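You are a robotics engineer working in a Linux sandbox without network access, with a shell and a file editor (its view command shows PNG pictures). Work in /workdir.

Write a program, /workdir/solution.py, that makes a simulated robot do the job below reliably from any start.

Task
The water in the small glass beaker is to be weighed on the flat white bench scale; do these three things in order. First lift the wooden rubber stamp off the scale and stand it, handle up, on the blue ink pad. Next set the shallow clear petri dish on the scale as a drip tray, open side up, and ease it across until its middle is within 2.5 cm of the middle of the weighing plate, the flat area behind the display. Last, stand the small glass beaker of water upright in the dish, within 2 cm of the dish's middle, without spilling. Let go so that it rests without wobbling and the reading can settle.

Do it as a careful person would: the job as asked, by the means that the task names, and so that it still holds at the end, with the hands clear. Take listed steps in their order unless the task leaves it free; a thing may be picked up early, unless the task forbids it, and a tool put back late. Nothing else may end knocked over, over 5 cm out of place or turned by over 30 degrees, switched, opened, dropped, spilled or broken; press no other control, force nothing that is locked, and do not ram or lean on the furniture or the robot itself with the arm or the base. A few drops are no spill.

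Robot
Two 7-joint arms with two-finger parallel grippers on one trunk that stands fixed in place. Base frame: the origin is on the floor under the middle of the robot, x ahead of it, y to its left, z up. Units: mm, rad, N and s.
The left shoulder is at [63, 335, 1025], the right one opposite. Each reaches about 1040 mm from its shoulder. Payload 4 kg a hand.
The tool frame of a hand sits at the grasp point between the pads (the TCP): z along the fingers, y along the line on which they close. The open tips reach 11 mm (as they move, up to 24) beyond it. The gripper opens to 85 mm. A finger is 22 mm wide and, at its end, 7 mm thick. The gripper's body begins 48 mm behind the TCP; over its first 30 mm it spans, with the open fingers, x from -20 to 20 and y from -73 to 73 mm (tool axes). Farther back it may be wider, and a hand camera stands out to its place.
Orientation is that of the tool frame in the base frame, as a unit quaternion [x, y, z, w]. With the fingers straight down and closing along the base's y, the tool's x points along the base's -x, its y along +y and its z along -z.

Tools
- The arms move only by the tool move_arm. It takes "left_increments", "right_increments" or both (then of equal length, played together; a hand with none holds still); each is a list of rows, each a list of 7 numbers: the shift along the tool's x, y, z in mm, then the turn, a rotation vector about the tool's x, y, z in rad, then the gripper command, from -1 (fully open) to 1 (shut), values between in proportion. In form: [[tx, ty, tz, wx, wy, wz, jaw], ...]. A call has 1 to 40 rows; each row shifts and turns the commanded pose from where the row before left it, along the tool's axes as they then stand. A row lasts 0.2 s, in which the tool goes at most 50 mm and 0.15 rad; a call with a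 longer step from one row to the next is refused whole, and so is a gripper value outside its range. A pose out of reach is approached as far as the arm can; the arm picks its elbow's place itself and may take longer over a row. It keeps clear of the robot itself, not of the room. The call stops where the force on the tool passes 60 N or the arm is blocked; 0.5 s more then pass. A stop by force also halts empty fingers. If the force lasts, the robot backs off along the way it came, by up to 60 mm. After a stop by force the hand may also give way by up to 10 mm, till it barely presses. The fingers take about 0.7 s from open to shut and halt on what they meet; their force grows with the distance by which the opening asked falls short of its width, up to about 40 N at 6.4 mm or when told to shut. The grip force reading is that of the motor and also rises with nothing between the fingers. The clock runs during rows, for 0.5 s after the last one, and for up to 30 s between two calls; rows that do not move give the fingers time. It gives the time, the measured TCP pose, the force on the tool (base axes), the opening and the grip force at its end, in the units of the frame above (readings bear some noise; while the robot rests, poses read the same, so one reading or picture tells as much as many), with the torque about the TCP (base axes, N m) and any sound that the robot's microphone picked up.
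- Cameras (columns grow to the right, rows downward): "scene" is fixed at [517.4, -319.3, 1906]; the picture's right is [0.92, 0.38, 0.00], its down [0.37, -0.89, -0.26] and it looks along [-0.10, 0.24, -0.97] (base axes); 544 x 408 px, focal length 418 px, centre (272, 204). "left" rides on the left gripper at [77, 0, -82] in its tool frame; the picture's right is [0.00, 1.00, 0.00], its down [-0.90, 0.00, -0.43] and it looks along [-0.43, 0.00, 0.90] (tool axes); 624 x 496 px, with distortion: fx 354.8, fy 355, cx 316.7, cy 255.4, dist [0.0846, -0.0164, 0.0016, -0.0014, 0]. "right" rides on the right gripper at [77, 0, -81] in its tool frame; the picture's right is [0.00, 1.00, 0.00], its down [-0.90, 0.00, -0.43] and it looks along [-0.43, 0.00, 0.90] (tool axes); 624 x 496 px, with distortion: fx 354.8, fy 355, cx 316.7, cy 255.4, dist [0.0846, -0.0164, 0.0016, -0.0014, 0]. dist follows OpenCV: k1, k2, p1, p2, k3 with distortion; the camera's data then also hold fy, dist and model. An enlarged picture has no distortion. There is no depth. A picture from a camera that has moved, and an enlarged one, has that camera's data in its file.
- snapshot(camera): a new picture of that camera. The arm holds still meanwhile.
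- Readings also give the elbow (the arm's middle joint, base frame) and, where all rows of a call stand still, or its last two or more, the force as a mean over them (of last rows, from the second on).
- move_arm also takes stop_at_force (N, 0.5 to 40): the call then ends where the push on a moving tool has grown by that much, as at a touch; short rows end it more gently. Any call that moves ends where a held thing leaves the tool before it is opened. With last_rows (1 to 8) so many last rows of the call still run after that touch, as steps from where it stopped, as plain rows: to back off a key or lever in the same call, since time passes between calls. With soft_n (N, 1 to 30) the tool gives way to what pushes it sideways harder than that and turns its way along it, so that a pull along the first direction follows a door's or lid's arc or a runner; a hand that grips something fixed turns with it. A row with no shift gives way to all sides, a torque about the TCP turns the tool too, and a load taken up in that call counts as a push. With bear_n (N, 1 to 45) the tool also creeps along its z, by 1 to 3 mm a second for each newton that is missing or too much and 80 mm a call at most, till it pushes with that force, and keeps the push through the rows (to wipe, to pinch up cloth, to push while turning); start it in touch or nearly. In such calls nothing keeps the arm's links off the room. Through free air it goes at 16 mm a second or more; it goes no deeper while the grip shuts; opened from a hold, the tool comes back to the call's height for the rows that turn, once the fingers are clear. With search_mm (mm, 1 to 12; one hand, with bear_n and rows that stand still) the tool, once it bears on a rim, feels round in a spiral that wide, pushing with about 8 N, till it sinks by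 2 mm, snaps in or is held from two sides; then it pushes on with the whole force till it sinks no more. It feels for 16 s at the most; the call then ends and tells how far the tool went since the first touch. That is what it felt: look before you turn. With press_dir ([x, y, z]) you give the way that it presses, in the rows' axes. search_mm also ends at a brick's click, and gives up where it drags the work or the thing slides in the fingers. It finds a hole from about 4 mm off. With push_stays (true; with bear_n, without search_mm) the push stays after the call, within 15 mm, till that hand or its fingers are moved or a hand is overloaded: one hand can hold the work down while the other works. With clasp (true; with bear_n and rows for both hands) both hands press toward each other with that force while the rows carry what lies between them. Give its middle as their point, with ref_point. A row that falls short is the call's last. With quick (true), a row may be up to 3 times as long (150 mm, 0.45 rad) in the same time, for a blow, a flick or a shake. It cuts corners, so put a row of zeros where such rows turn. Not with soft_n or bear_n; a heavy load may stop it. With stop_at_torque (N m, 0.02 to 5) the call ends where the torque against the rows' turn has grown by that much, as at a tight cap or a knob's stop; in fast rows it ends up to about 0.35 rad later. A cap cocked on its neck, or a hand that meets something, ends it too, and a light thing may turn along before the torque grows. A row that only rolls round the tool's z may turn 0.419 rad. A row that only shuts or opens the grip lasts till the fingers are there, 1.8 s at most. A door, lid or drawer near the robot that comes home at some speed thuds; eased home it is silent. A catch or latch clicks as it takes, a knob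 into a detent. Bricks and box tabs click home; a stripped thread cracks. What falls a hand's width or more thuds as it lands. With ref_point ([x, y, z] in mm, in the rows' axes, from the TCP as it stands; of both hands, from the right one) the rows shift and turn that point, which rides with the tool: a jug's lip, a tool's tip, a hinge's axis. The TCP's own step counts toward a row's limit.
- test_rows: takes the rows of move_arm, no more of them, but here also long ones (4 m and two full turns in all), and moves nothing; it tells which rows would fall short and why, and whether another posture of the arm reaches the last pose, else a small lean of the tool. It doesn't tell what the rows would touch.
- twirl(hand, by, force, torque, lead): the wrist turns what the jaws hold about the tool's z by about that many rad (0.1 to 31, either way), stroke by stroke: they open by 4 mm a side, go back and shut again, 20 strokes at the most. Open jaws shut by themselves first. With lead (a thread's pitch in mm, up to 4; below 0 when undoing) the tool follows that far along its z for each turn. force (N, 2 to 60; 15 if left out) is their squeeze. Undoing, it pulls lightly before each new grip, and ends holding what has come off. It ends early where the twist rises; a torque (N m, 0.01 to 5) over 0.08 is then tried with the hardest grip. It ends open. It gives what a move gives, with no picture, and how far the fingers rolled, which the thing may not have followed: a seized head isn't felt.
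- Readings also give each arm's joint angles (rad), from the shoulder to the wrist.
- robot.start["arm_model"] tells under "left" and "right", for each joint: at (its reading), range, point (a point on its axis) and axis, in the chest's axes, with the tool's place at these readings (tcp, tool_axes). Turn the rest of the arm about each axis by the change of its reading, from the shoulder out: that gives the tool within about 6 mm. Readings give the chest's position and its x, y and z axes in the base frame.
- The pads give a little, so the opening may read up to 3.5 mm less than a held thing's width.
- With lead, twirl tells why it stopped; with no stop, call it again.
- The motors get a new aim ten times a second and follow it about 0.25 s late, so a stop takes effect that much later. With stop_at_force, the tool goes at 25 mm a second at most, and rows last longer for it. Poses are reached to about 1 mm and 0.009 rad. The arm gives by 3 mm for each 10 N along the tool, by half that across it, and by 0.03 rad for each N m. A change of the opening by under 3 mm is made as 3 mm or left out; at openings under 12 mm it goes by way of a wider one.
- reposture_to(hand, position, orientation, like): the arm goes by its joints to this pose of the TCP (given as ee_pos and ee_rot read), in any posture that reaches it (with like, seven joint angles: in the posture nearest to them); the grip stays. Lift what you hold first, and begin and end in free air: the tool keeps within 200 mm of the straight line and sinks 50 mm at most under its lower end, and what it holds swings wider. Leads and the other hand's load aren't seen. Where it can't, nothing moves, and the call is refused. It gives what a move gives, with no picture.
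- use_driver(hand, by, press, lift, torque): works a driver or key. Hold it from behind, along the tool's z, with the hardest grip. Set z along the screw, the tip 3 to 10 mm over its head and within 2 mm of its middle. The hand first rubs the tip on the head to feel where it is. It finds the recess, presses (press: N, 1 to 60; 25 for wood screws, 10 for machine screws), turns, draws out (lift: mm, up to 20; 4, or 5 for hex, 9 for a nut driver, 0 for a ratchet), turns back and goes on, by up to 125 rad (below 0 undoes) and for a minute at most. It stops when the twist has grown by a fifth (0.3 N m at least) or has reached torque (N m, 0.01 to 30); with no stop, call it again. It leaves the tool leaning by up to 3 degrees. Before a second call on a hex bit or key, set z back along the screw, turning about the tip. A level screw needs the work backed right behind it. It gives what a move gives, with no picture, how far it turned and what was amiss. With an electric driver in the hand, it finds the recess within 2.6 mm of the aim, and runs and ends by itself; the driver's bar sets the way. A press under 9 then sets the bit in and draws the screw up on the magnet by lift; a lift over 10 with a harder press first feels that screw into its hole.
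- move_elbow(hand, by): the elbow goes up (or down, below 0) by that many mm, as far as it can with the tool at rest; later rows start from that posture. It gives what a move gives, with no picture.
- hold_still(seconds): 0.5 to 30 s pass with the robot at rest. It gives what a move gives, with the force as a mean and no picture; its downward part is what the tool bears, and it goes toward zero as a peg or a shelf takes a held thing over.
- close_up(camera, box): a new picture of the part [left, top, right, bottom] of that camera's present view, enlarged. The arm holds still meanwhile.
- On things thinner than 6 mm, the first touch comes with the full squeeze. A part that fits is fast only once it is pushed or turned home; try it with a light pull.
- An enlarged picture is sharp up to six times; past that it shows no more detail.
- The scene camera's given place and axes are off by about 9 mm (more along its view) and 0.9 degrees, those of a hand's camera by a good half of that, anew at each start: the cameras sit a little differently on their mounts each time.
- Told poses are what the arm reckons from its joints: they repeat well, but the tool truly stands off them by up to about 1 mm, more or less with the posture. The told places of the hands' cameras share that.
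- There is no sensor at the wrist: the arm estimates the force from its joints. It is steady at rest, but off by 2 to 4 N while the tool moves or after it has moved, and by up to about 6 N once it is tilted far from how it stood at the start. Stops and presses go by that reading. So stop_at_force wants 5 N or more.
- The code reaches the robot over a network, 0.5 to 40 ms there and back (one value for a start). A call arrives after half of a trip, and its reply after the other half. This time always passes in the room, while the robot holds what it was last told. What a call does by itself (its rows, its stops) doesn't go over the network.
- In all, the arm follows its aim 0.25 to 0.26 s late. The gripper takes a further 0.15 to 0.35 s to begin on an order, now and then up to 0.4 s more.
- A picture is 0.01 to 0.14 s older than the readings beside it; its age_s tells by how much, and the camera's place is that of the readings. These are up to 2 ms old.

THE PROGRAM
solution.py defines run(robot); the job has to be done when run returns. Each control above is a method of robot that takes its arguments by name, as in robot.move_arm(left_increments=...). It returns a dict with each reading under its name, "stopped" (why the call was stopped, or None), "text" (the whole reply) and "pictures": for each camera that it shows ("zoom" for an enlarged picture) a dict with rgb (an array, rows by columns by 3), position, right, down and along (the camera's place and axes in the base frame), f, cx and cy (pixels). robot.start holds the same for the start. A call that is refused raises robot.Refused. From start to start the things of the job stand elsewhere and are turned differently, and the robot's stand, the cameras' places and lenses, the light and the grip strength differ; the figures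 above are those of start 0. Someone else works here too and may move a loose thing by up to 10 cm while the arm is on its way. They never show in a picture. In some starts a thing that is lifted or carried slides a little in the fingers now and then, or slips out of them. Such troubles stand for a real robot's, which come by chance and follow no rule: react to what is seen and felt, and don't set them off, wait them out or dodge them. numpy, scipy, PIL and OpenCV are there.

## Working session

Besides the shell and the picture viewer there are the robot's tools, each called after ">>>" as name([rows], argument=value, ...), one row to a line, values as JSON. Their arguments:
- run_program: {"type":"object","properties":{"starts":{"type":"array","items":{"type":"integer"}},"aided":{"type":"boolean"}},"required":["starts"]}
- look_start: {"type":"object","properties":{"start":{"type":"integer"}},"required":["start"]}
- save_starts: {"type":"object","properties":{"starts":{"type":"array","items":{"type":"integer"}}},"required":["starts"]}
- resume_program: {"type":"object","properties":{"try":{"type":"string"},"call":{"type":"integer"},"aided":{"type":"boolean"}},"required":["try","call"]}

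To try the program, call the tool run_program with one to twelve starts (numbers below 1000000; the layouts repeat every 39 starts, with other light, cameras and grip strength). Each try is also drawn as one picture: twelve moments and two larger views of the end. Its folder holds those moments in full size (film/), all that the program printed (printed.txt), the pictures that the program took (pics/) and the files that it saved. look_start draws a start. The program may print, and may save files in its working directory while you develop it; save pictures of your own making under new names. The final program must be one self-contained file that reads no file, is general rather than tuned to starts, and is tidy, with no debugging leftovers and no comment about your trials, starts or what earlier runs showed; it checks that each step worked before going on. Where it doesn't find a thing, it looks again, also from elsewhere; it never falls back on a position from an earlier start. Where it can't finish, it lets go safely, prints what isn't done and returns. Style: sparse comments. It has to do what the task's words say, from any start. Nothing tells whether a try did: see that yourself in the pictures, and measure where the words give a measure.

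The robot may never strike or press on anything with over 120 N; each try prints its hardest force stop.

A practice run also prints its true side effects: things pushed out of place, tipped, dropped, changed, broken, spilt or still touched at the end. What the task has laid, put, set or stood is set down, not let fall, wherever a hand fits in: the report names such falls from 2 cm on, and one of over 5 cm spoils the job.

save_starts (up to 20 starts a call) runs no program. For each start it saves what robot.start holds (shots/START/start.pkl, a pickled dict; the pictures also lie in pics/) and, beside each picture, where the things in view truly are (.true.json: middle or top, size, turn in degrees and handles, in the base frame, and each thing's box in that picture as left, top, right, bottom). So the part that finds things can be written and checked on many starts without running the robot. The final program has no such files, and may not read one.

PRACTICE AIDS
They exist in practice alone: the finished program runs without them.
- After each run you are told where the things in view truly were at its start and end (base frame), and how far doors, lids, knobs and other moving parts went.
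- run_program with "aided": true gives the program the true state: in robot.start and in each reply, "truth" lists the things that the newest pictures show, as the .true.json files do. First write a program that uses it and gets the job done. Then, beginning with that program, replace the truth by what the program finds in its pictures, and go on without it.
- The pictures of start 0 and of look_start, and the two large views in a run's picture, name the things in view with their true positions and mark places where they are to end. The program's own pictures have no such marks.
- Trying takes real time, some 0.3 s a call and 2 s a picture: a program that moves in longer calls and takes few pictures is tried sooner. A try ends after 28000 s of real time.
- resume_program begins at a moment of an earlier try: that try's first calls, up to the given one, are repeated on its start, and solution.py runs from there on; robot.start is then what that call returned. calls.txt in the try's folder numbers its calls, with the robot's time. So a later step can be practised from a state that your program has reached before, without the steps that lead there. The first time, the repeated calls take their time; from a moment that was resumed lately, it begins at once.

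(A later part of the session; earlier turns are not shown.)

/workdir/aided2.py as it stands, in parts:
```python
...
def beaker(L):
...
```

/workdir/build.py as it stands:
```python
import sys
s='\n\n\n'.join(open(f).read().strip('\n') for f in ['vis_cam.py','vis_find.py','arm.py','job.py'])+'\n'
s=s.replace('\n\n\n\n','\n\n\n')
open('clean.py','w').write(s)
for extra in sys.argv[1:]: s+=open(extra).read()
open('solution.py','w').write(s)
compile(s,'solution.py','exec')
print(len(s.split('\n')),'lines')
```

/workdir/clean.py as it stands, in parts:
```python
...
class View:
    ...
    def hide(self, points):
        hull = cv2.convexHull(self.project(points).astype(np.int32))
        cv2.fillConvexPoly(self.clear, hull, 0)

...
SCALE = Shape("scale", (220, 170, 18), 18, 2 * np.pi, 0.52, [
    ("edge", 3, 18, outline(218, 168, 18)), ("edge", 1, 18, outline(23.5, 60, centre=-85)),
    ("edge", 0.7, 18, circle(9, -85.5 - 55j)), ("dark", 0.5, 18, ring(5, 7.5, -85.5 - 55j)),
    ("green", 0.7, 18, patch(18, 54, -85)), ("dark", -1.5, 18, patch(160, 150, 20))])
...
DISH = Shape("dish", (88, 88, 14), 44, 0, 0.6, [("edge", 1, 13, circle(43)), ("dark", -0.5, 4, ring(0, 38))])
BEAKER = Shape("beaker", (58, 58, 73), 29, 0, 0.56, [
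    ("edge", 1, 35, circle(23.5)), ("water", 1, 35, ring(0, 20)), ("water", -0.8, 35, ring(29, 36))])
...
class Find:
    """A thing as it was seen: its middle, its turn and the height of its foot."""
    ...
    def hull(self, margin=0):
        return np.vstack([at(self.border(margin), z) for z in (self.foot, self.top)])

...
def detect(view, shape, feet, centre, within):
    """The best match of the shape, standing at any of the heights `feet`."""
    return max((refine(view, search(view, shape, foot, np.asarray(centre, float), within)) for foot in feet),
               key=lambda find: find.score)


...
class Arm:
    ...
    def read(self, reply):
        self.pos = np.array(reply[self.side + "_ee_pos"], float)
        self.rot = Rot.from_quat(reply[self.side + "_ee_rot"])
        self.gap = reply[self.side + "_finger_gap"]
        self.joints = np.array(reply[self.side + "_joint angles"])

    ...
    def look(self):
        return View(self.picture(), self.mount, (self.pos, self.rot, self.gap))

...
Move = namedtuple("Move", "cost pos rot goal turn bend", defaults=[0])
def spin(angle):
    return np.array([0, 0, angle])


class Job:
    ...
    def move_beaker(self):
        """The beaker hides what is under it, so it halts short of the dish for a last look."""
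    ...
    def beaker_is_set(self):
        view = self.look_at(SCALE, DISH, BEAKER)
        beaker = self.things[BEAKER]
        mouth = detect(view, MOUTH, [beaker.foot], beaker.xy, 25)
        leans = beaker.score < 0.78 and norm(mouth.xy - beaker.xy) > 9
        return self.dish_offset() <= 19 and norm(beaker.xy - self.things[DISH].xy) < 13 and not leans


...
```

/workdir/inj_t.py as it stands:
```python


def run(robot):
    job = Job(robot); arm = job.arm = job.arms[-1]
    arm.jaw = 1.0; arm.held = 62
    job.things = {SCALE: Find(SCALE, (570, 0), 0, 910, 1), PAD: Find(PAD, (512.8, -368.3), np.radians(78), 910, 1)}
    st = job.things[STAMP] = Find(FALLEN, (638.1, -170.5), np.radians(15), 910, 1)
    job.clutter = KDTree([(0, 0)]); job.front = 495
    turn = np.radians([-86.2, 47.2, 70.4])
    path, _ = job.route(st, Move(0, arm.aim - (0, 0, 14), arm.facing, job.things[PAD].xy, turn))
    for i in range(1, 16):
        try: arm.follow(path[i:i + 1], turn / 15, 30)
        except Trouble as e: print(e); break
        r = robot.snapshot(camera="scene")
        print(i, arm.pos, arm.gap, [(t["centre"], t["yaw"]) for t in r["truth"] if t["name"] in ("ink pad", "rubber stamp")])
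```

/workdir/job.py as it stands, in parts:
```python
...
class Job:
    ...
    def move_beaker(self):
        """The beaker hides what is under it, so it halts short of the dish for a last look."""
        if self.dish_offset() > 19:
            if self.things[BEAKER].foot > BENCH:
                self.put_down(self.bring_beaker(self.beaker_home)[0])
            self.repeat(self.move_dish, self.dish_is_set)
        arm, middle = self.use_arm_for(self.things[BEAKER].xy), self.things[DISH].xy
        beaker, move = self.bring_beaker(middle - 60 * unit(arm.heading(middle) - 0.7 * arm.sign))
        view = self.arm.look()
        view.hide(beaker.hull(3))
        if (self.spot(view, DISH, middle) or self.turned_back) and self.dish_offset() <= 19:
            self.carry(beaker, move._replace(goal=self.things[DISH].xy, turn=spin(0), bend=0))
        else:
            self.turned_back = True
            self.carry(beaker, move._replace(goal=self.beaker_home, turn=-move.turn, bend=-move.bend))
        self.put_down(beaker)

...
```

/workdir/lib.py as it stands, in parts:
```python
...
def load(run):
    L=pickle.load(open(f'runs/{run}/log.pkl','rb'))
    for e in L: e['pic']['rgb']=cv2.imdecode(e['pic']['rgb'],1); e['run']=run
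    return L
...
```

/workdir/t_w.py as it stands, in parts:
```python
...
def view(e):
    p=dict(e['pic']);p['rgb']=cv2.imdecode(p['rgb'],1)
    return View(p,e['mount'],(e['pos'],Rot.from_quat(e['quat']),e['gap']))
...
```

```bash
cd /workdir && python - <<'E'
import pickle,numpy as np
np.set_printoptions(precision=2,suppress=True,linewidth=200)
for n,t,tl,b,m in pickle.load(open('t_s.pkl','rb')):
    if abs(4*np.argmax(b)-t)>3 or t>4 or b.max()<0.75: print(n,round(t,1),tl,b)
E
python - <<'E'
def sub(f,a,b):
    s=open(f).read(); assert s.count(a)==1,(f,a); open(f,'w').write(s.replace(a,b))
sub('/workdir/job.py','''        view = self.arm.look()
        view.hide(beaker.hull(3))
''','''        view = self.arm.look()
        # A beaker that has slid far down in the fingers must be lifted by as much to clear the dish's wall.
        slid = beaker.foot - detect(view, BEAKER, beaker.foot - np.arange(0, 41, 4), beaker.xy, 8).foot
        beaker.foot -= max(slid - 6, 0)
        view.hide(beaker.hull(3))
''')
E
python build.py dev.py
```

```text
017_start105 6.0 3 [0.89 0.89 0.9  0.89 0.87 0.87 0.88 0.87 0.83 0.74 0.63]
017_start106 0.1 0 [0.85 0.84 0.85 0.86 0.87 0.86 0.83 0.77 0.67 0.58 0.47]
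017_start106 0.6 0 [0.86 0.86 0.85 0.86 0.88 0.87 0.83 0.78 0.69 0.6  0.55]
017_start36 -0.6 0 [0.87 0.88 0.88 0.86 0.85 0.83 0.8  0.75 0.69 0.67 0.61]
019_start205 21.9 1 [0.82 0.84 0.86 0.88 0.9  0.91 0.9  0.88 0.88 0.87 0.84]
019_start207 0.6 0 [0.87 0.87 0.87 0.86 0.84 0.81 0.77 0.72 0.62 0.56 0.54]
1022 lines
```

>>> run_program(starts=[417,205], aided=true)

```text
start 417: the program ran to its end; ended at 166 s after 86 calls; force stops 0; side effects: none; picture: runs/036_start417/film.png
truly, at the start (base frame, mm): rubber stamp middle [524.0, 34.0, 966.0], turned -96.0 degrees; ink pad middle [576.0, -354.0, 916.0], turned -50.0 degrees; petri dish middle [541.0, 201.0, 917.0], turned -7.0 degrees; bench scale pan top [588.0, 50.0, 928.0], turned -90.0 degrees; small beaker middle [641.0, 243.0, 947.0], turned 91.0 degrees; bench scale tare button middle [484.0, -5.0, 929.0], slid to -0.0 (shut 0.0, open 2.0); bench scale middle [570.0, 50.0, 919.0], turned -90.0 degrees
truly, at the end (base frame, mm): rubber stamp middle [577.0, -353.0, 960.0], turned -50.0 degrees; ink pad middle [576.0, -354.0, 916.0], turned -50.0 degrees; petri dish middle [594.0, 50.0, 935.0], turned -13.0 degrees; bench scale pan top [588.0, 50.0, 928.0], turned -90.0 degrees; small beaker middle [594.0, 51.0, 969.0], turned 76.0 degrees; long wing bolt middle [756.0, -270.0, 965.0], turned 152.0 degrees; bench scale middle [570.0, 50.0, 919.0], turned -90.0 degrees; bench scale tare button middle [484.0, -5.0, 929.0], slid to -0.0 (shut 0.0, open 2.0); long wing bolt middle [756.0, -214.0, 965.0], turned 78.0 degrees; soil core middle [762.0, -402.0, 939.0], turned -105.0 degrees; soil core middle [762.0, -480.0, 939.0], turned -98.0 degrees; long wing bolt middle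 [755.0, -148.0, 965.0], turned 4.0 degrees
truly, parts that move: bench scale tare button slides from 0 (shut) to 2 (open) mm: -0 at the start, -0 to -0 on the way, -0 at the end
Done: the stamp stands on the ink pad, and the beaker in the dish on the scale.

start 205: the program ran to its end; ended at 169 s after 86 calls; force stops 0; side effects: none; picture: runs/036_start205/film.png
truly, at the start (base frame, mm): rubber stamp middle [695.0, -2.0, 966.0], turned 117.0 degrees; ink pad middle [581.0, -260.0, 916.0], turned -14.0 degrees; petri dish middle [552.0, 221.0, 917.0], turned -160.0 degrees; bench scale pan top [638.0, 0.0, 928.0], turned -90.0 degrees; small beaker middle [711.0, 240.0, 947.0], turned -38.0 degrees; bench scale tare button middle [534.0, -55.0, 929.0], slid to -0.0 (shut 0.0, open 2.0); bench scale middle [620.0, 0.0, 919.0], turned -90.0 degrees; long wing bolt middle [805.0, -198.0, 965.0], turned 4.0 degrees; long wing bolt middle [805.0, -137.0, 965.0], turned -70.0 degrees; long wing bolt middle [806.0, -264.0, 965.0], turned 78.0 degrees; long wing bolt middle [806.0, -320.0, 965.0], turned 152.0 degrees
truly, at the end (base frame, mm): rubber stamp middle [586.0, -261.0, 960.0], turned 159.0 degrees; ink pad middle [581.0, -260.0, 916.0], turned -14.0 degrees; petri dish middle [642.0, 0.0, 935.0], turned -165.0 degrees; bench scale pan top [638.0, 0.0, 928.0], turned -90.0 degrees; small beaker middle [643.0, 1.0, 969.0], turned -79.0 degrees; sieve lid middle [680.0, 444.0, 972.0], turned -90.0 degrees; test sieve middle [680.0, 444.0, 944.0], turned -122.0 degrees; sieve pan middle [680.0, 444.0, 920.0], turned -90.0 degrees; bench scale tare button middle [534.0, -55.0, 929.0], slid to -0.0 (shut 0.0, open 2.0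)
truly, parts that move: bench scale tare button slides from 0 (shut) to 2 (open) mm: -0 at the start, -0 to -0 on the way, -0 at the end
Done: the stamp stands on the ink pad, and the beaker in the dish on the scale.
```

```bash
cd /workdir && for s in 417 205; do echo $s; grep -n "move_beaker\|> beaker\|> dish" runs/036_start$s/log.txt | grep -v "close_in\|  pic " | sed 's/ F \[[^]]*\]//; s/move_beaker\///' | cut -c1-125; done
```

```text
417
3:0.0 #0       > dish [541.0, 201.0, 917.0] -7.0 0
4:0.0 #0       > beaker [641.0, 243.0, 947.0] 91.0 0
92:128.9 #63       > dish [593.0, 50.0, 935.0] -13.0 0
106:137.6 #71 l bring_beaker/grasp/go/follow [642.2, 244.8, 955.2] gap 84.8 N 0.1 [ 0.4  0.4  0.4  1.9 -0.6  0.3  0.6]  
107:139.6 #72 l bring_beaker/grasp/take/grip [642.2, 244.6, 955.2] gap 54.1 N 36.3 [ 0.4  0.4  0.4  1.9 -0.6  0.3  0.6]  
108:141.3 #73 l bring_beaker/carry/go/follow [642.1, 244.3, 977.7] gap 56.1 N 36.6 [ 0.5  0.4  0.5  1.8 -0.6  0.4  0.6]  
109:145.5 #74 l bring_beaker/carry/follow [574.4, 106.6, 1008.5] gap 56.1 N 37.1 [ 0.8  0.3  0.5  1.9 -0.4  0.4  0.4]  
110:145.5 #75       > beaker [573.0, 106.0, 994.0] 76.0 1
113:146.6 #76 l carry/go/follow [574.6, 106.5, 1010.5] gap 56.1 N 37.2 [ 0.8  0.3  0.5  1.9 -0.4  0.4  0.4]  
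114:148.3 #77 l carry/follow [597.0, 51.1, 1010.5] gap 56.1 N 37.0 [ 0.9  0.4  0.5  1.7 -0.4  0.5  0.3]  
115:153.4 #78 l put_down/set_down/lower/go/follow [596.3, 51.5, 983.2] gap 56.1 N 36.9 [ 0.8  0.4  0.5  1.8 -0.5  0.4  0.3] s
116:154.1 #79 l put_down/set_down/lower/go/follow [596.0, 51.5, 984.2] gap 56.1 N 36.5 [ 0.9  0.4  0.5  1.8 -0.5  0.4  0.3]  
117:155.8 #80 l put_down/set_down/lower/go/follow [596.7, 51.7, 983.2] gap 56.1 N 36.5 [ 0.8  0.4  0.5  1.8 -0.5  0.4  0.3] s
118:157.1 #81 l put_down/let_go/grip [596.5, 51.6, 983.0] gap 85.1 N 0.1 [ 0.8  0.4  0.5  1.8 -0.5  0.4  0.3]  
119:158.8 #82 l put_down/let_go/back_out/go/follow [558.4, 68.2, 1039.7] gap 85.1 N 0.1 [ 1.   0.3  0.6  1.8 -0.3  0.5  0.2] 
121:160.2 #84       > beaker [594.0, 51.0, 969.0] 76.0 0
205
3:0.0 #0       > dish [552.0, 221.0, 917.0] -160.0 0
4:0.0 #0       > beaker [711.0, 240.0, 947.0] -38.0 0
94:131.3 #65       > dish [642.0, 0.0, 935.0] -165.0 0
108:140.1 #73 l bring_beaker/grasp/go/follow [713.9, 241.0, 955.7] gap 85.2 N 0.0 [ 0.7  0.6  0.6  1.6 -0.2  0.5 -0.4]  
109:142.1 #74 l bring_beaker/grasp/take/grip [713.2, 240.9, 955.5] gap 54.2 N 24.2 [ 0.7  0.6  0.6  1.6 -0.2  0.4 -0.4]  
110:143.9 #75 l bring_beaker/carry/go/follow [713.3, 240.8, 978.0] gap 54.2 N 23.6 [ 0.7  0.6  0.6  1.5 -0.1  0.5 -0.4]  
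111:149.2 #76 l bring_beaker/carry/follow [624.0, 57.1, 1008.7] gap 54.2 N 23.5 [ 0.5  0.4  0.1  1.7 -0.2  0.4  0.1]  
112:149.2 #77       > beaker [622.0, 58.0, 1000.0] -79.0 0
115:150.3 #78 l carry/go/follow [624.2, 57.3, 1009.4] gap 54.2 N 23.9 [ 0.5  0.4  0.1  1.7 -0.2  0.4  0.1]  
116:152.2 #79 l carry/follow [645.0, 0.2, 1008.3] gap 54.2 N 24.2 [ 0.7  0.5  0.2  1.5 -0.1  0.5  0. ]  
117:157.9 #80 l put_down/set_down/lower/go/follow [644.9, 0.3, 977.5] gap 54.2 N 24.4 [ 0.6  0.5  0.2  1.6 -0.1  0.4  0. ] st
118:159.2 #81 l put_down/let_go/grip [644.9, 0.3, 977.5] gap 85.2 N 0.0 [ 0.6  0.5  0.2  1.6 -0.1  0.4  0. ]  
119:160.9 #82 l put_down/let_go/back_out/go/follow [604.4, 20.5, 1039.6] gap 85.2 N 0.1 [ 0.7  0.4  0.2  1.6 -0.1  0.5  0. ] 
121:162.3 #84       > beaker [643.0, 1.0, 969.0] -79.0 0
```

```bash
cd /workdir && python - <<'E'
import pickle
L=pickle.load(open('runs/036_start417/log.pkl','rb'))
m=[e['mount'] for e in L if e['cam']=='left'][-1].tolist()
open('inj_t.py','w').write(f'''

def run(robot):
    job = Job(robot); arm = job.arm
    arm.jaw, arm.held, arm.mount = 1.0, 54, np.array({m})
    b = Find(BEAKER, arm.pos[:2], 0, arm.pos[2] - 45, 1)
    job.things = {{SCALE: Find(SCALE, (571, 51), 0, 910, 1), DISH: Find(DISH, (594, 50), 0, 928, 1), BEAKER: b}}
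    job.clutter = KDTree([(0, 0)]); job.front = 495
    job.bring_beaker = lambda goal: (b, Move(0, arm.aim, arm.facing, goal, spin(0)))
    c = job.carry
    def carry(t, m): print("foot", t.foot); c(t, m); print("at", arm.pos)
    job.carry = carry
    job.move_beaker()
    print(job.beaker_is_set())
''')
E
python build.py inj_t.py
```

```text
971 lines
```

>>> resume_program(try="034_start417", call=74)

```text
start 417: the program ran to its end; ended at 166 s after 10 calls; force stops 0; side effects: none; picture: runs/037_start417/film.png
truly, at the start (base frame, mm): rubber stamp middle [524.0, 34.0, 966.0], turned -96.0 degrees; ink pad middle [576.0, -354.0, 916.0], turned -50.0 degrees; petri dish middle [541.0, 201.0, 917.0], turned -7.0 degrees; bench scale pan top [588.0, 50.0, 928.0], turned -90.0 degrees; small beaker middle [641.0, 243.0, 947.0], turned 91.0 degrees; bench scale tare button middle [484.0, -5.0, 929.0], slid to -0.0 (shut 0.0, open 2.0); bench scale middle [570.0, 50.0, 919.0], turned -90.0 degrees
truly, at the end (base frame, mm): rubber stamp middle [576.0, -352.0, 960.0], turned -45.0 degrees; ink pad middle [576.0, -354.0, 916.0], turned -50.0 degrees; petri dish middle [593.0, 48.0, 935.0], turned -12.0 degrees; bench scale pan top [588.0, 50.0, 928.0], turned -90.0 degrees; small beaker middle [593.0, 55.0, 969.0], turned 79.0 degrees; bench scale tare button middle [484.0, -5.0, 929.0], slid to -0.0 (shut 0.0, open 2.0); bench scale middle [570.0, 50.0, 919.0], turned -90.0 degrees; long wing bolt middle [755.0, -87.0, 965.0], turned -70.0 degrees; long wing bolt middle [755.0, -148.0, 965.0], turned 4.0 degrees; long wing bolt middle [815.0, -84.0, 965.0], turned -33.0 degrees; long wing bolt middle [756.0, -214.0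, 965.0], turned 78.0 degrees; long wing bolt middle [815.0, -151.0, 965.0], turned 41.0 degrees; long wing bolt middle [756.0, -270.0, 965.0], turned 152.0 degrees; long bolt tray middle [785.0, -180.0, 918.0], turned -90.0 degrees; soil core middle [762.0, -402.0, 939.0], turned -105.0 degrees; long wing bolt middle [814.0, -211.0, 965.0], turned 115.0 degrees
truly, parts that move: bench scale tare button slides from 0 (shut) to 2 (open) mm: -0 at the start, -0 to -0 on the way, -0 at the end
foot 949.8
at [ 595.4   48.1 1022.6]
True
```

```bash
cd /workdir && python build.py && cmp solution.py clean.py && diff bak/final_a.py solution.py; awk 'length>120' solution.py | wc -l; md5sum solution.py; cp solution.py bak/final_b.py
```

```text
957 lines
920a921,923
>         # A beaker that has slid far down in the fingers must be lifted by as much to clear the dish's wall.
>         slid = beaker.foot - detect(view, BEAKER, beaker.foot - np.arange(0, 41, 4), beaker.xy, 8).foot
>         beaker.foot -= max(slid - 6, 0)
0
42a4b6e8503afaee23f898039dbbe4e3  solution.py
```

>>> run_program(starts=[424,425,426,427,428,429,430,431,432,433,434,435], aided=false)

```text
start 424: the program ran to its end; ended at 192 s after 104 calls; force stops 0; side effects: none; picture: runs/038_start424/film.png
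truly, at the start (base frame, mm): rubber stamp middle [576.0, -29.0, 966.0], turned -25.0 degrees; ink pad middle [607.0, -272.0, 916.0], turned -46.0 degrees; petri dish middle [588.0, 205.0, 917.0], turned -21.0 degrees; bench scale pan top [638.0, 0.0, 928.0], turned -90.0 degrees; small beaker middle [712.0, 148.0, 947.0], turned -127.0 degrees; bench scale tare button middle [534.0, -55.0, 929.0], slid to -0.0 (shut 0.0, open 2.0); bench scale middle [620.0, 0.0, 919.0], turned -90.0 degrees; sieve lid middle [680.0, 444.0, 972.0], turned -90.0 degrees; test sieve middle [680.0, 444.0, 944.0], turned -122.0 degrees; long wing bolt middle [805.0, -198.0, 965.0], turned 4.0 degrees; long wing bolt middle [805.0, -137.0, 965.0], turned -70.0 degrees; sieve pan middle [680.0, 444.0, 920.0], turned -90.0 degrees; long wing bolt middle [806.0, -264.0, 965.0], turned 78.0 degrees; long wing bolt middle [806.0, -320.0, 965.0], turned 152.0 degrees
truly, at the end (base frame, mm): rubber stamp middle [610.0, -272.0, 960.0], turned -47.0 degrees; ink pad middle [607.0, -272.0, 916.0], turned -46.0 degrees; petri dish middle [638.0, 2.0, 935.0], turned -45.0 degrees; bench scale pan top [638.0, 0.0, 928.0], turned -90.0 degrees; small beaker middle [639.0, 1.0, 969.0], turned -114.0 degrees; sieve lid middle [680.0, 444.0, 972.0], turned -90.0 degrees; test sieve middle [680.0, 444.0, 944.0], turned -122.0 degrees; sieve pan middle [680.0, 444.0, 920.0], turned -90.0 degrees; bench scale tare button middle [534.0, -55.0, 929.0], slid to -0.0 (shut 0.0, open 2.0); long wing bolt middle [806.0, -320.0, 965.0], turned 152.0 degrees; long wing bolt middle [806.0, -264.0, 965.0], turned 78.0 degrees
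truly, parts that move: bench scale tare button slides from 0 (shut) to 2 (open) mm: -0 at the start, -0 to -0 on the way, -0 at the end
Done: the stamp stands on the ink pad, and the beaker in the dish on the scale.

start 425: the program ran to its end; ended at 176 s after 86 calls; force stops 0; side effects: none; picture: runs/038_start425/film.png
truly, at the start (base frame, mm): rubber stamp middle [640.0, 19.0, 966.0], turned -171.0 degrees; ink pad middle [548.0, -415.0, 916.0], turned -101.0 degrees; petri dish middle [505.0, 222.0, 917.0], turned 18.0 degrees; bench scale pan top [588.0, 0.0, 928.0], turned -90.0 degrees; small beaker middle [627.0, 238.0, 947.0], turned -58.0 degrees; bench scale tare button middle [484.0, -55.0, 929.0], slid to -0.0 (shut 0.0, open 2.0); bench scale middle [570.0, 0.0, 919.0], turned -90.0 degrees; sieve lid middle [630.0, 444.0, 972.0], turned -90.0 degrees; test sieve middle [630.0, 444.0, 944.0], turned -122.0 degrees; sieve pan middle [630.0, 444.0, 920.0], turned -90.0 degrees; long wing bolt middle [755.0, -137.0, 965.0], turned -70.0 degrees; long wing bolt middle [755.0, -198.0, 965.0], turned 4.0 degrees
truly, at the end (base frame, mm): rubber stamp middle [549.0, -416.0, 960.0], turned 77.0 degrees; ink pad middle [547.0, -415.0, 916.0], turned -101.0 degrees; petri dish middle [592.0, -2.0, 935.0], turned 12.0 degrees; bench scale pan top [588.0, 0.0, 928.0], turned -90.0 degrees; small beaker middle [591.0, -3.0, 969.0], turned -76.0 degrees; sieve lid middle [630.0, 444.0, 972.0], turned -90.0 degrees; test sieve middle [630.0, 444.0, 944.0], turned -122.0 degrees; sieve pan middle [630.0, 444.0, 920.0], turned -90.0 degrees; bench scale tare button middle [484.0, -55.0, 929.0], slid to -0.0 (shut 0.0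, open 2.0); long wing bolt middle [756.0, -320.0, 965.0], turned 152.0 degrees; long wing bolt middle [756.0, -264.0, 965.0], turned 78.0 degrees; long wing bolt middle [755.0, -198.0, 965.0], turned 4.0 degrees; soil core middle [762.0, -452.0, 939.0], turned -105.0 degrees; bench scale middle [570.0, 0.0, 919.0], turned -90.0 degrees; long wing bolt middle [755.0, -137.0, 965.0], turned -70.0 degrees; long wing bolt middle [814.0, -322.0, 965.0], turned -171.0 degrees
truly, parts that move: bench scale tare button slides from 0 (shut) to 2 (open) mm: -0 at the start, -0 to -0 on the way, -0 at the end
Done: the stamp stands on the ink pad, and the beaker in the dish on the scale.

start 426: the program ran to its end; ended at 162 s after 84 calls; force stops 0; side effects: none; picture: runs/038_start426/film.png
truly, at the start (base frame, mm): rubber stamp middle [607.0, 35.0, 966.0], turned -147.0 degrees; ink pad middle [647.0, -191.0, 916.0], turned 115.0 degrees; petri dish middle [581.0, 162.0, 917.0], turned 115.0 degrees; bench scale pan top [638.0, 0.0, 928.0], turned -90.0 degrees; small beaker middle [685.0, 248.0, 947.0], turned -101.0 degrees; bench scale tare button middle [534.0, -55.0, 929.0], slid to -0.0 (shut 0.0, open 2.0); bench scale middle [620.0, 0.0, 919.0], turned -90.0 degrees; sieve lid middle [680.0, 444.0, 972.0], turned -90.0 degrees; test sieve middle [680.0, 444.0, 944.0], turned -122.0 degrees; sieve pan middle [680.0, 444.0, 920.0], turned -90.0 degrees
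truly, at the end (base frame, mm): rubber stamp middle [644.0, -188.0, 960.0], turned 114.0 degrees; ink pad middle [647.0, -191.0, 916.0], turned 115.0 degrees; petri dish middle [641.0, 1.0, 935.0], turned 105.0 degrees; bench scale pan top [638.0, 0.0, 928.0], turned -90.0 degrees; small beaker middle [639.0, 1.0, 969.0], turned -142.0 degrees; sieve lid middle [680.0, 444.0, 972.0], turned -90.0 degrees; test sieve middle [680.0, 444.0, 944.0], turned -122.0 degrees; sieve pan middle [680.0, 444.0, 920.0], turned -90.0 degrees; bench scale tare button middle [534.0, -55.0, 929.0], slid to -0.0 (shut 0.0, open 2.0)
truly, parts that move: bench scale tare button slides from 0 (shut) to 2 (open) mm: -0 at the start, -0 to -0 on the way, -0 at the end
Done: the stamp stands on the ink pad, and the beaker in the dish on the scale.

start 427: the program ran to its end; ended at 188 s after 94 calls; force stops 0; side effects: none; picture: runs/038_start427/film.png
truly, at the start (base frame, mm): rubber stamp middle [568.0, 8.0, 966.0], turned -51.0 degrees; ink pad middle [511.0, -368.0, 916.0], turned -101.0 degrees; petri dish middle [520.0, 190.0, 917.0], turned -90.0 degrees; bench scale pan top [588.0, 0.0, 928.0], turned -90.0 degrees; small beaker middle [638.0, 236.0, 947.0], turned -55.0 degrees; bench scale tare button middle [484.0, -55.0, 929.0], slid to -0.0 (shut 0.0, open 2.0); bench scale middle [570.0, 0.0, 919.0], turned -90.0 degrees; long wing bolt middle [755.0, -137.0, 965.0], turned -70.0 degrees
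truly, at the end (base frame, mm): rubber stamp middle [511.0, -367.0, 960.0], turned -102.0 degrees; ink pad middle [511.0, -368.0, 916.0], turned -101.0 degrees; petri dish middle [587.0, -4.0, 935.0], turned -117.0 degrees; bench scale pan top [588.0, 0.0, 928.0], turned -90.0 degrees; small beaker middle [587.0, -5.0, 969.0], turned -74.0 degrees; sieve lid middle [630.0, 444.0, 972.0], turned -90.0 degrees; test sieve middle [630.0, 444.0, 944.0], turned -122.0 degrees; sieve pan middle [630.0, 444.0, 920.0], turned -90.0 degrees; bench scale tare button middle [484.0, -55.0, 929.0], slid to -0.0 (shut 0.0, open 2.0); long wing bolt middle [756.0, -320.0, 965.0], turned 152.0 degrees; long wing bolt middle [756.0, -264.0, 965.0], turned 78.0 degrees; long wing bolt middle [755.0, -198.0, 965.0], turned 4.0 degrees; bench scale middle [570.0, 0.0, 919.0], turned -90.0 degrees; long wing bolt middle [755.0, -137.0, 965.0], turned -70.0 degrees; long wing bolt middle [814.0, -322.0, 965.0], turned -171.0 degrees
truly, parts that move: bench scale tare button slides from 0 (shut) to 2 (open) mm: -0 at the start, -0 to -0 on the way, -0 at the end
Done: the stamp stands on the ink pad, and the beaker in the dish on the scale.

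start 428: the program ran to its end; ended at 199 s after 103 calls; force stops 0; side effects: none; picture: runs/038_start428/film.png
truly, at the start (base frame, mm): rubber stamp middle [601.0, -27.0, 966.0], turned 138.0 degrees; ink pad middle [641.0, -374.0, 916.0], turned 42.0 degrees; petri dish middle [559.0, 97.0, 917.0], turned 173.0 degrees; bench scale pan top [638.0, -50.0, 928.0], turned -90.0 degrees; small beaker middle [602.0, 199.0, 947.0], turned -105.0 degrees; bench scale tare button middle [534.0, -105.0, 929.0], slid to -0.0 (shut 0.0, open 2.0); bench scale middle [620.0, -50.0, 919.0], turned -90.0 degrees; long wing bolt middle [805.0, -187.0, 965.0], turned -70.0 degrees; long wing bolt middle [805.0, -248.0, 965.0], turned 4.0 degrees; long wing bolt middle [806.0, -314.0, 965.0], turned 78.0 degrees
truly, at the end (base frame, mm): rubber stamp middle [643.0, -371.0, 960.0], turned 42.0 degrees; ink pad middle [641.0, -374.0, 916.0], turned 42.0 degrees; petri dish middle [641.0, -48.0, 935.0], turned 131.0 degrees; bench scale pan top [638.0, -50.0, 928.0], turned -90.0 degrees; small beaker middle [641.0, -46.0, 969.0], turned -125.0 degrees; sieve lid middle [680.0, 394.0, 972.0], turned -90.0 degrees; bench scale tare button middle [534.0, -105.0, 929.0], slid to -0.0 (shut 0.0, open 2.0); test sieve middle [680.0, 394.0, 944.0], turned -122.0 degrees; sieve pan middle [680.0, 394.0, 920.0], turned -90.0 degrees; bench scale middle [620.0, -50.0, 919.0], turned -90.0 degrees; long wing bolt middle [806.0, -314.0, 965.0], turned 78.0 degrees; long wing bolt middle [806.0, -370.0, 965.0], turned 152.0 degrees
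truly, parts that move: bench scale tare button slides from 0 (shut) to 2 (open) mm: -0 at the start, -0 to -0 on the way, -0 at the end
Done: the stamp stands on the ink pad, and the beaker in the dish on the scale.

start 429: the program ran to its end; ended at 171 s after 84 calls; force stops 0; side effects: none; picture: runs/038_start429/film.png
truly, at the start (base frame, mm): rubber stamp middle [561.0, -24.0, 966.0], turned 137.0 degrees; ink pad middle [527.0, -350.0, 916.0], turned -52.0 degrees; petri dish middle [513.0, 166.0, 917.0], turned 57.0 degrees; bench scale pan top [588.0, 0.0, 928.0], turned -90.0 degrees; small beaker middle [636.0, 189.0, 947.0], turned 8.0 degrees; bench scale tare button middle [484.0, -55.0, 929.0], slid to -0.0 (shut 0.0, open 2.0); bench scale middle [570.0, 0.0, 919.0], turned -90.0 degrees; sieve lid middle [630.0, 444.0, 972.0], turned -90.0 degrees; test sieve middle [630.0, 444.0, 944.0], turned -122.0 degrees; sieve pan middle [630.0, 444.0, 920.0], turned -90.0 degrees
truly, at the end (base frame, mm): rubber stamp middle [525.0, -348.0, 960.0], turned 127.0 degrees; ink pad middle [527.0, -350.0, 916.0], turned -52.0 degrees; petri dish middle [587.0, 1.0, 935.0], turned 42.0 degrees; bench scale pan top [588.0, 0.0, 928.0], turned -90.0 degrees; small beaker middle [586.0, 0.0, 969.0], turned -6.0 degrees; sieve lid middle [630.0, 444.0, 972.0], turned -90.0 degrees; test sieve middle [630.0, 444.0, 944.0], turned -122.0 degrees; sieve pan middle [630.0, 444.0, 920.0], turned -90.0 degrees; bench scale tare button middle [484.0, -55.0, 929.0], slid to -0.0 (shut 0.0, open 2.0); long wing bolt middle [756.0, -320.0, 965.0], turned 152.0 degrees; long wing bolt middle [756.0, -264.0, 965.0], turned 78.0 degrees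; long wing bolt middle [755.0, -198.0, 965.0], turned 4.0 degrees; bench scale middle [570.0, 0.0, 919.0], turned -90.0 degrees; long wing bolt middle [755.0, -137.0, 965.0], turned -70.0 degrees; long wing bolt middle [814.0, -322.0, 965.0], turned -171.0 degrees
truly, parts that move: bench scale tare button slides from 0 (shut) to 2 (open) mm: -0 at the start, -0 to -0 on the way, -0 at the end
Done: the stamp stands on the ink pad, and the beaker in the dish on the scale.

start 430: the program ran to its end; ended at 171 s after 84 calls; force stops 0; side effects: none; picture: runs/038_start430/film.png
truly, at the start (base frame, mm): rubber stamp middle [647.0, 19.0, 966.0], turned 149.0 degrees; ink pad middle [575.0, -196.0, 916.0], turned 29.0 degrees; petri dish middle [570.0, 190.0, 917.0], turned -90.0 degrees; bench scale pan top [638.0, 0.0, 928.0], turned -90.0 degrees; small beaker middle [687.0, 172.0, 947.0], turned -71.0 degrees; bench scale tare button middle [534.0, -55.0, 929.0], slid to -0.0 (shut 0.0, open 2.0); bench scale middle [620.0, 0.0, 919.0], turned -90.0 degrees; sieve lid middle [680.0, 444.0, 972.0], turned -90.0 degrees; test sieve middle [680.0, 444.0, 944.0], turned -122.0 degrees; sieve pan middle [680.0, 444.0, 920.0], turned -90.0 degrees
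truly, at the end (base frame, mm): rubber stamp middle [577.0, -197.0, 960.0], turned -155.0 degrees; ink pad middle [575.0, -196.0, 916.0], turned 29.0 degrees; petri dish middle [639.0, 2.0, 935.0], turned -105.0 degrees; bench scale pan top [638.0, 0.0, 928.0], turned -90.0 degrees; small beaker middle [641.0, 2.0, 969.0], turned -83.0 degrees; sieve lid middle [680.0, 444.0, 972.0], turned -90.0 degrees; test sieve middle [680.0, 444.0, 944.0], turned -122.0 degrees; sieve pan middle [680.0, 444.0, 920.0], turned -90.0 degrees; bench scale tare button middle [534.0, -55.0, 929.0], slid to -0.0 (shut 0.0, open 2.0)
truly, parts that move: bench scale tare button slides from 0 (shut) to 2 (open) mm: -0 at the start, -0 to -0 on the way, -0 at the end
Done: the stamp stands on the ink pad, and the beaker in the dish on the scale.

start 431: the program ran to its end; ended at 171 s after 84 calls; force stops 0; side effects: none; picture: runs/038_start431/film.png
truly, at the start (base frame, mm): rubber stamp middle [641.0, -96.0, 966.0], turned -69.0 degrees; ink pad middle [565.0, -336.0, 916.0], turned 143.0 degrees; petri dish middle [567.0, 122.0, 917.0], turned -67.0 degrees; bench scale pan top [638.0, -50.0, 928.0], turned -90.0 degrees; small beaker middle [682.0, 123.0, 947.0], turned 158.0 degrees; bench scale tare button middle [534.0, -105.0, 929.0], slid to -0.0 (shut 0.0, open 2.0); bench scale middle [620.0, -50.0, 919.0], turned -90.0 degrees; sieve lid middle [680.0, 394.0, 972.0], turned -90.0 degrees; test sieve middle [680.0, 394.0, 944.0], turned -122.0 degrees; sieve pan middle [680.0, 394.0, 920.0], turned -90.0 degrees
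truly, at the end (base frame, mm): rubber stamp middle [568.0, -337.0, 960.0], turned -35.0 degrees; ink pad middle [565.0, -336.0, 916.0], turned 143.0 degrees; petri dish middle [639.0, -47.0, 935.0], turned -79.0 degrees; bench scale pan top [638.0, -50.0, 928.0], turned -90.0 degrees; small beaker middle [640.0, -47.0, 969.0], turned 147.0 degrees; sieve lid middle [680.0, 394.0, 972.0], turned -90.0 degrees; bench scale tare button middle [534.0, -105.0, 929.0], slid to -0.0 (shut 0.0, open 2.0); test sieve middle [680.0, 394.0, 944.0], turned -122.0 degrees; sieve pan middle [680.0, 394.0, 920.0], turned -90.0 degrees; bench scale middle [620.0, -50.0, 919.0], turned -90.0 degrees; long wing bolt middle [806.0, -314.0, 965.0], turned 78.0 degrees; long wing bolt middle [806.0, -370.0, 965.0], turned 152.0 degrees
truly, parts that move: bench scale tare button slides from 0 (shut) to 2 (open) mm: -0 at the start, -0 to -0 on the way, -0 at the end
Done: the stamp stands on the ink pad, and the beaker in the dish on the scale.

start 432: the program ran to its end; ended at 173 s after 84 calls; force stops 0; side effects: none; picture: runs/038_start432/film.png
truly, at the start (base frame, mm): rubber stamp middle [573.0, 51.0, 966.0], turned 174.0 degrees; ink pad middle [558.0, -352.0, 916.0], turned 152.0 degrees; petri dish middle [551.0, 273.0, 917.0], turned -62.0 degrees; bench scale pan top [638.0, 50.0, 928.0], turned -90.0 degrees; small beaker middle [708.0, 185.0, 947.0], turned -83.0 degrees; bench scale tare button middle [534.0, -5.0, 929.0], slid to -0.0 (shut 0.0, open 2.0); bench scale middle [620.0, 50.0, 919.0], turned -90.0 degrees; long wing bolt middle [805.0, -148.0, 965.0], turned 4.0 degrees; long wing bolt middle [805.0, -87.0, 965.0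], turned -70.0 degrees; long wing bolt middle [806.0, -214.0, 965.0], turned 78.0 degrees; long wing bolt middle [806.0, -270.0, 965.0], turned 152.0 degrees; sieve lid middle [680.0, 494.0, 972.0], turned -90.0 degrees; long bolt tray middle [835.0, -180.0, 918.0], turned -90.0 degrees; test sieve middle [680.0, 494.0, 944.0], turned -122.0 degrees
truly, at the end (base frame, mm): rubber stamp middle [558.0, -352.0, 960.0], turned 153.0 degrees; ink pad middle [558.0, -352.0, 916.0], turned 152.0 degrees; petri dish middle [643.0, 51.0, 935.0], turned -75.0 degrees; bench scale pan top [638.0, 50.0, 928.0], turned -90.0 degrees; small beaker middle [645.0, 50.0, 969.0], turned -46.0 degrees; sieve lid middle [680.0, 494.0, 972.0], turned -90.0 degrees; test sieve middle [680.0, 494.0, 944.0], turned -122.0 degrees; sieve pan middle [680.0, 494.0, 920.0], turned -90.0 degrees; bench scale tare button middle [534.0, -5.0, 929.0], slid to -0.0 (shut 0.0, open 2.0); bench scale middle [620.0, 50.0, 919.0], turned -90.0 degrees
truly, parts that move: bench scale tare button slides from 0 (shut) to 2 (open) mm: -0 at the start, -0 to -0 on the way, -0 at the end
Done: the stamp stands on the ink pad, and the beaker in the dish on the scale.

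start 433: the program ran to its end; ended at 172 s after 89 calls; force stops 0; side effects: none; picture: runs/038_start433/film.png
truly, at the start (base frame, mm): rubber stamp middle [609.0, -104.0, 966.0], turned -35.0 degrees; ink pad middle [507.0, -311.0, 916.0], turned 75.0 degrees; petri dish middle [502.0, 147.0, 917.0], turned -158.0 degrees; bench scale pan top [588.0, -50.0, 928.0], turned -90.0 degrees; small beaker middle [628.0, 129.0, 947.0], turned -55.0 degrees; bench scale tare button middle [484.0, -105.0, 929.0], slid to -0.0 (shut 0.0, open 2.0); bench scale middle [570.0, -50.0, 919.0], turned -90.0 degrees; sieve lid middle [630.0, 394.0, 972.0], turned -90.0 degrees; test sieve middle [630.0, 394.0, 944.0], turned -122.0 degrees; sieve pan middle [630.0, 394.0, 920.0], turned -90.0 degrees
truly, at the end (base frame, mm): rubber stamp middle [508.0, -308.0, 960.0], turned -104.0 degrees; ink pad middle [507.0, -311.0, 916.0], turned 75.0 degrees; petri dish middle [590.0, -51.0, 935.0], turned -167.0 degrees; bench scale pan top [588.0, -50.0, 928.0], turned -90.0 degrees; small beaker middle [585.0, -50.0, 969.0], turned -62.0 degrees; sieve lid middle [630.0, 394.0, 972.0], turned -90.0 degrees; test sieve middle [630.0, 394.0, 944.0], turned -122.0 degrees; bench scale tare button middle [484.0, -105.0, 929.0], slid to -0.0 (shut 0.0, open 2.0); sieve pan middle [630.0, 394.0, 920.0], turned -90.0 degrees; long wing bolt middle [756.0, -314.0, 965.0], turned 78.0 degrees; long wing bolt middle [756.0, -370.0, 965.0], turned 152.0 degrees; bench scale middle [570.0, -50.0, 919.0], turned -90.0 degrees; long wing bolt middle [755.0, -248.0, 965.0], turned 4.0 degrees; long wing bolt middle [755.0, -187.0, 965.0], turned -70.0 degrees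; soil core middle [762.0, -502.0, 939.0], turned -105.0 degrees
truly, parts that move: bench scale tare button slides from 0 (shut) to 2 (open) mm: -0 at the start, -0 to -0 on the way, -0 at the end
Done: the stamp stands on the ink pad, and the beaker in the dish on the scale.

start 434: the program ran to its end; ended at 174 s after 84 calls; force stops 0; side effects: none; picture: runs/038_start434/film.png
truly, at the start (base frame, mm): rubber stamp middle [626.0, 83.0, 966.0], turned -147.0 degrees; ink pad middle [729.0, -228.0, 916.0], turned -8.0 degrees; petri dish middle [627.0, 221.0, 917.0], turned -149.0 degrees; bench scale pan top [688.0, 50.0, 928.0], turned -90.0 degrees; small beaker middle [745.0, 220.0, 947.0], turned -56.0 degrees; bench scale tare button middle [584.0, -5.0, 929.0], slid to -0.0 (shut 0.0, open 2.0); bench scale middle [670.0, 50.0, 919.0], turned -90.0 degrees
truly, at the end (base frame, mm): rubber stamp middle [729.0, -225.0, 960.0], turned 169.0 degrees; ink pad middle [729.0, -228.0, 916.0], turned -8.0 degrees; petri dish middle [689.0, 50.0, 935.0], turned -160.0 degrees; bench scale pan top [688.0, 50.0, 928.0], turned -90.0 degrees; small beaker middle [690.0, 50.0, 969.0], turned -67.0 degrees; sieve lid middle [730.0, 494.0, 972.0], turned -90.0 degrees; test sieve middle [730.0, 494.0, 944.0], turned -122.0 degrees; sieve pan middle [730.0, 494.0, 920.0], turned -90.0 degrees; bench scale tare button middle [584.0, -5.0, 929.0], slid to -0.0 (shut 0.0, open 2.0)
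truly, parts that move: bench scale tare button slides from 0 (shut) to 2 (open) mm: -0 at the start, -0 to -0 on the way, -0 at the end
Done: the stamp stands on the ink pad, and the beaker in the dish on the scale.

start 435: the program ran to its end; ended at 176 s after 84 calls; force stops 0; side effects: none; picture: runs/038_start435/film.png
truly, at the start (base frame, mm): rubber stamp middle [630.0, -10.0, 966.0], turned -22.0 degrees; ink pad middle [715.0, -321.0, 916.0], turned 88.0 degrees; petri dish middle [644.0, 212.0, 917.0], turned 70.0 degrees; bench scale pan top [688.0, 0.0, 928.0], turned -90.0 degrees; small beaker middle [745.0, 256.0, 947.0], turned -8.0 degrees; bench scale tare button middle [584.0, -55.0, 929.0], slid to -0.0 (shut 0.0, open 2.0); bench scale middle [670.0, 0.0, 919.0], turned -90.0 degrees; sieve lid middle [730.0, 444.0, 972.0], turned -90.0 degrees
truly, at the end (base frame, mm): rubber stamp middle [713.0, -321.0, 960.0], turned -90.0 degrees; ink pad middle [715.0, -321.0, 916.0], turned 89.0 degrees; petri dish middle [686.0, 4.0, 935.0], turned 47.0 degrees; bench scale pan top [688.0, 0.0, 928.0], turned -90.0 degrees; small beaker middle [687.0, 4.0, 969.0], turned -72.0 degrees; sieve lid middle [730.0, 444.0, 972.0], turned -90.0 degrees; bench scale tare button middle [584.0, -55.0, 929.0], slid to -0.0 (shut 0.0, open 2.0); test sieve middle [730.0, 444.0, 944.0], turned -122.0 degrees; sieve pan middle [730.0, 444.0, 920.0], turned -90.0 degrees
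truly, parts that move: bench scale tare button slides from 0 (shut) to 2 (open) mm: -0 at the start, -0 to -0 on the way, -0 at the end
Done: the stamp stands on the ink pad, and the beaker in the dish on the scale.
```

```bash
cd /workdir && md5sum solution.py bak/final_b.py && ls runs/038_start424 runs/038_start424/pics runs/038_start428/pics && cat runs/038_start424/printed.txt && cat runs/038_start428/printed.txt && cat mont.py
```

```text
42a4b6e8503afaee23f898039dbbe4e3  solution.py
42a4b6e8503afaee23f898039dbbe4e3  bak/final_b.py
runs/038_start424:
calls.txt
film
film.png
pics
printed.txt
solution.py

runs/038_start424/pics:
000_left.json
000_left.png
000_right.json
000_right.png
000_scene.json
000_scene.png
005_right.json
005_right.png
007_right.json
007_right.png
014_left.json
014_left.png
016_left.json
016_left.png
020_left.json
020_left.png
023_left.json
023_left.png
026_right.json
026_right.png
030_right.json
030_right.png
032_right.json
032_right.png
035_right.json
035_right.png
041_right.json
041_right.png
049_right.json
049_right.png
055_left.json
055_left.png
057_left.json
057_left.png
059_left.json
059_left.png
071_left.json
071_left.png
074_left.json
074_left.png
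078_left.json
078_left.png
080_left.json
080_left.png
082_left.json
082_left.png
101_left.json
101_left.png
104_left.json
104_left.png
106_left.json
106_left.png
108_left.json
108_left.png
114_left.json
114_left.png
123_left.json
123_left.png

runs/038_start428/pics:
000_left.json
000_left.png
000_right.json
000_right.png
000_scene.json
000_scene.png
005_right.json
005_right.png
007_right.json
007_right.png
014_left.json
014_left.png
016_left.json
016_left.png
020_left.json
020_left.png
023_left.json
023_left.png
026_right.json
026_right.png
030_right.json
030_right.png
032_right.json
032_right.png
035_right.json
035_right.png
042_right.json
042_right.png
050_right.json
050_right.png
056_left.json
056_left.png
058_left.json
058_left.png
060_left.json
060_left.png
071_left.json
071_left.png
073_left.json
073_left.png
078_left.json
078_left.png
080_left.json
080_left.png
082_left.json
082_left.png
100_left.json
100_left.png
104_left.json
104_left.png
106_left.json
106_left.png
108_left.json
108_left.png
114_left.json
114_left.png
122_left.json
122_left.png
Done: the stamp stands on the ink pad, and the beaker in the dish on the scale.
Done: the stamp stands on the ink pad, and the beaker in the dish on the scale.
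import sys,cv2,numpy as np
def mont(files,cols,out,w=None,labels=None):
    ims=[cv2.imread(f) if isinstance(f,str) else f for f in files]
    if w: ims=[cv2.resize(i,(w,int(i.shape[0]*w/i.shape[1])),interpolation=cv2.INTER_AREA if w<i.shape[1] else cv2.INTER_CUBIC) for i in ims]
    H=max(i.shape[0] for i in ims);W=max(i.shape[1] for i in ims)
    rows=(len(ims)+cols-1)//cols
    M=np.zeros((rows*H,cols*W,3),np.uint8)
    for k,i in enumerate(ims):
        i=i.copy()
        if labels: cv2.putText(i,str(labels[k]),(4,16),cv2.FONT_HERSHEY_SIMPLEX,0.55,(0,255,255),2)
        M[k//cols*H:k//cols*H+i.shape[0],k%cols*W:k%cols*W+i.shape[1]]=i
    cv2.imwrite(out,M)
```

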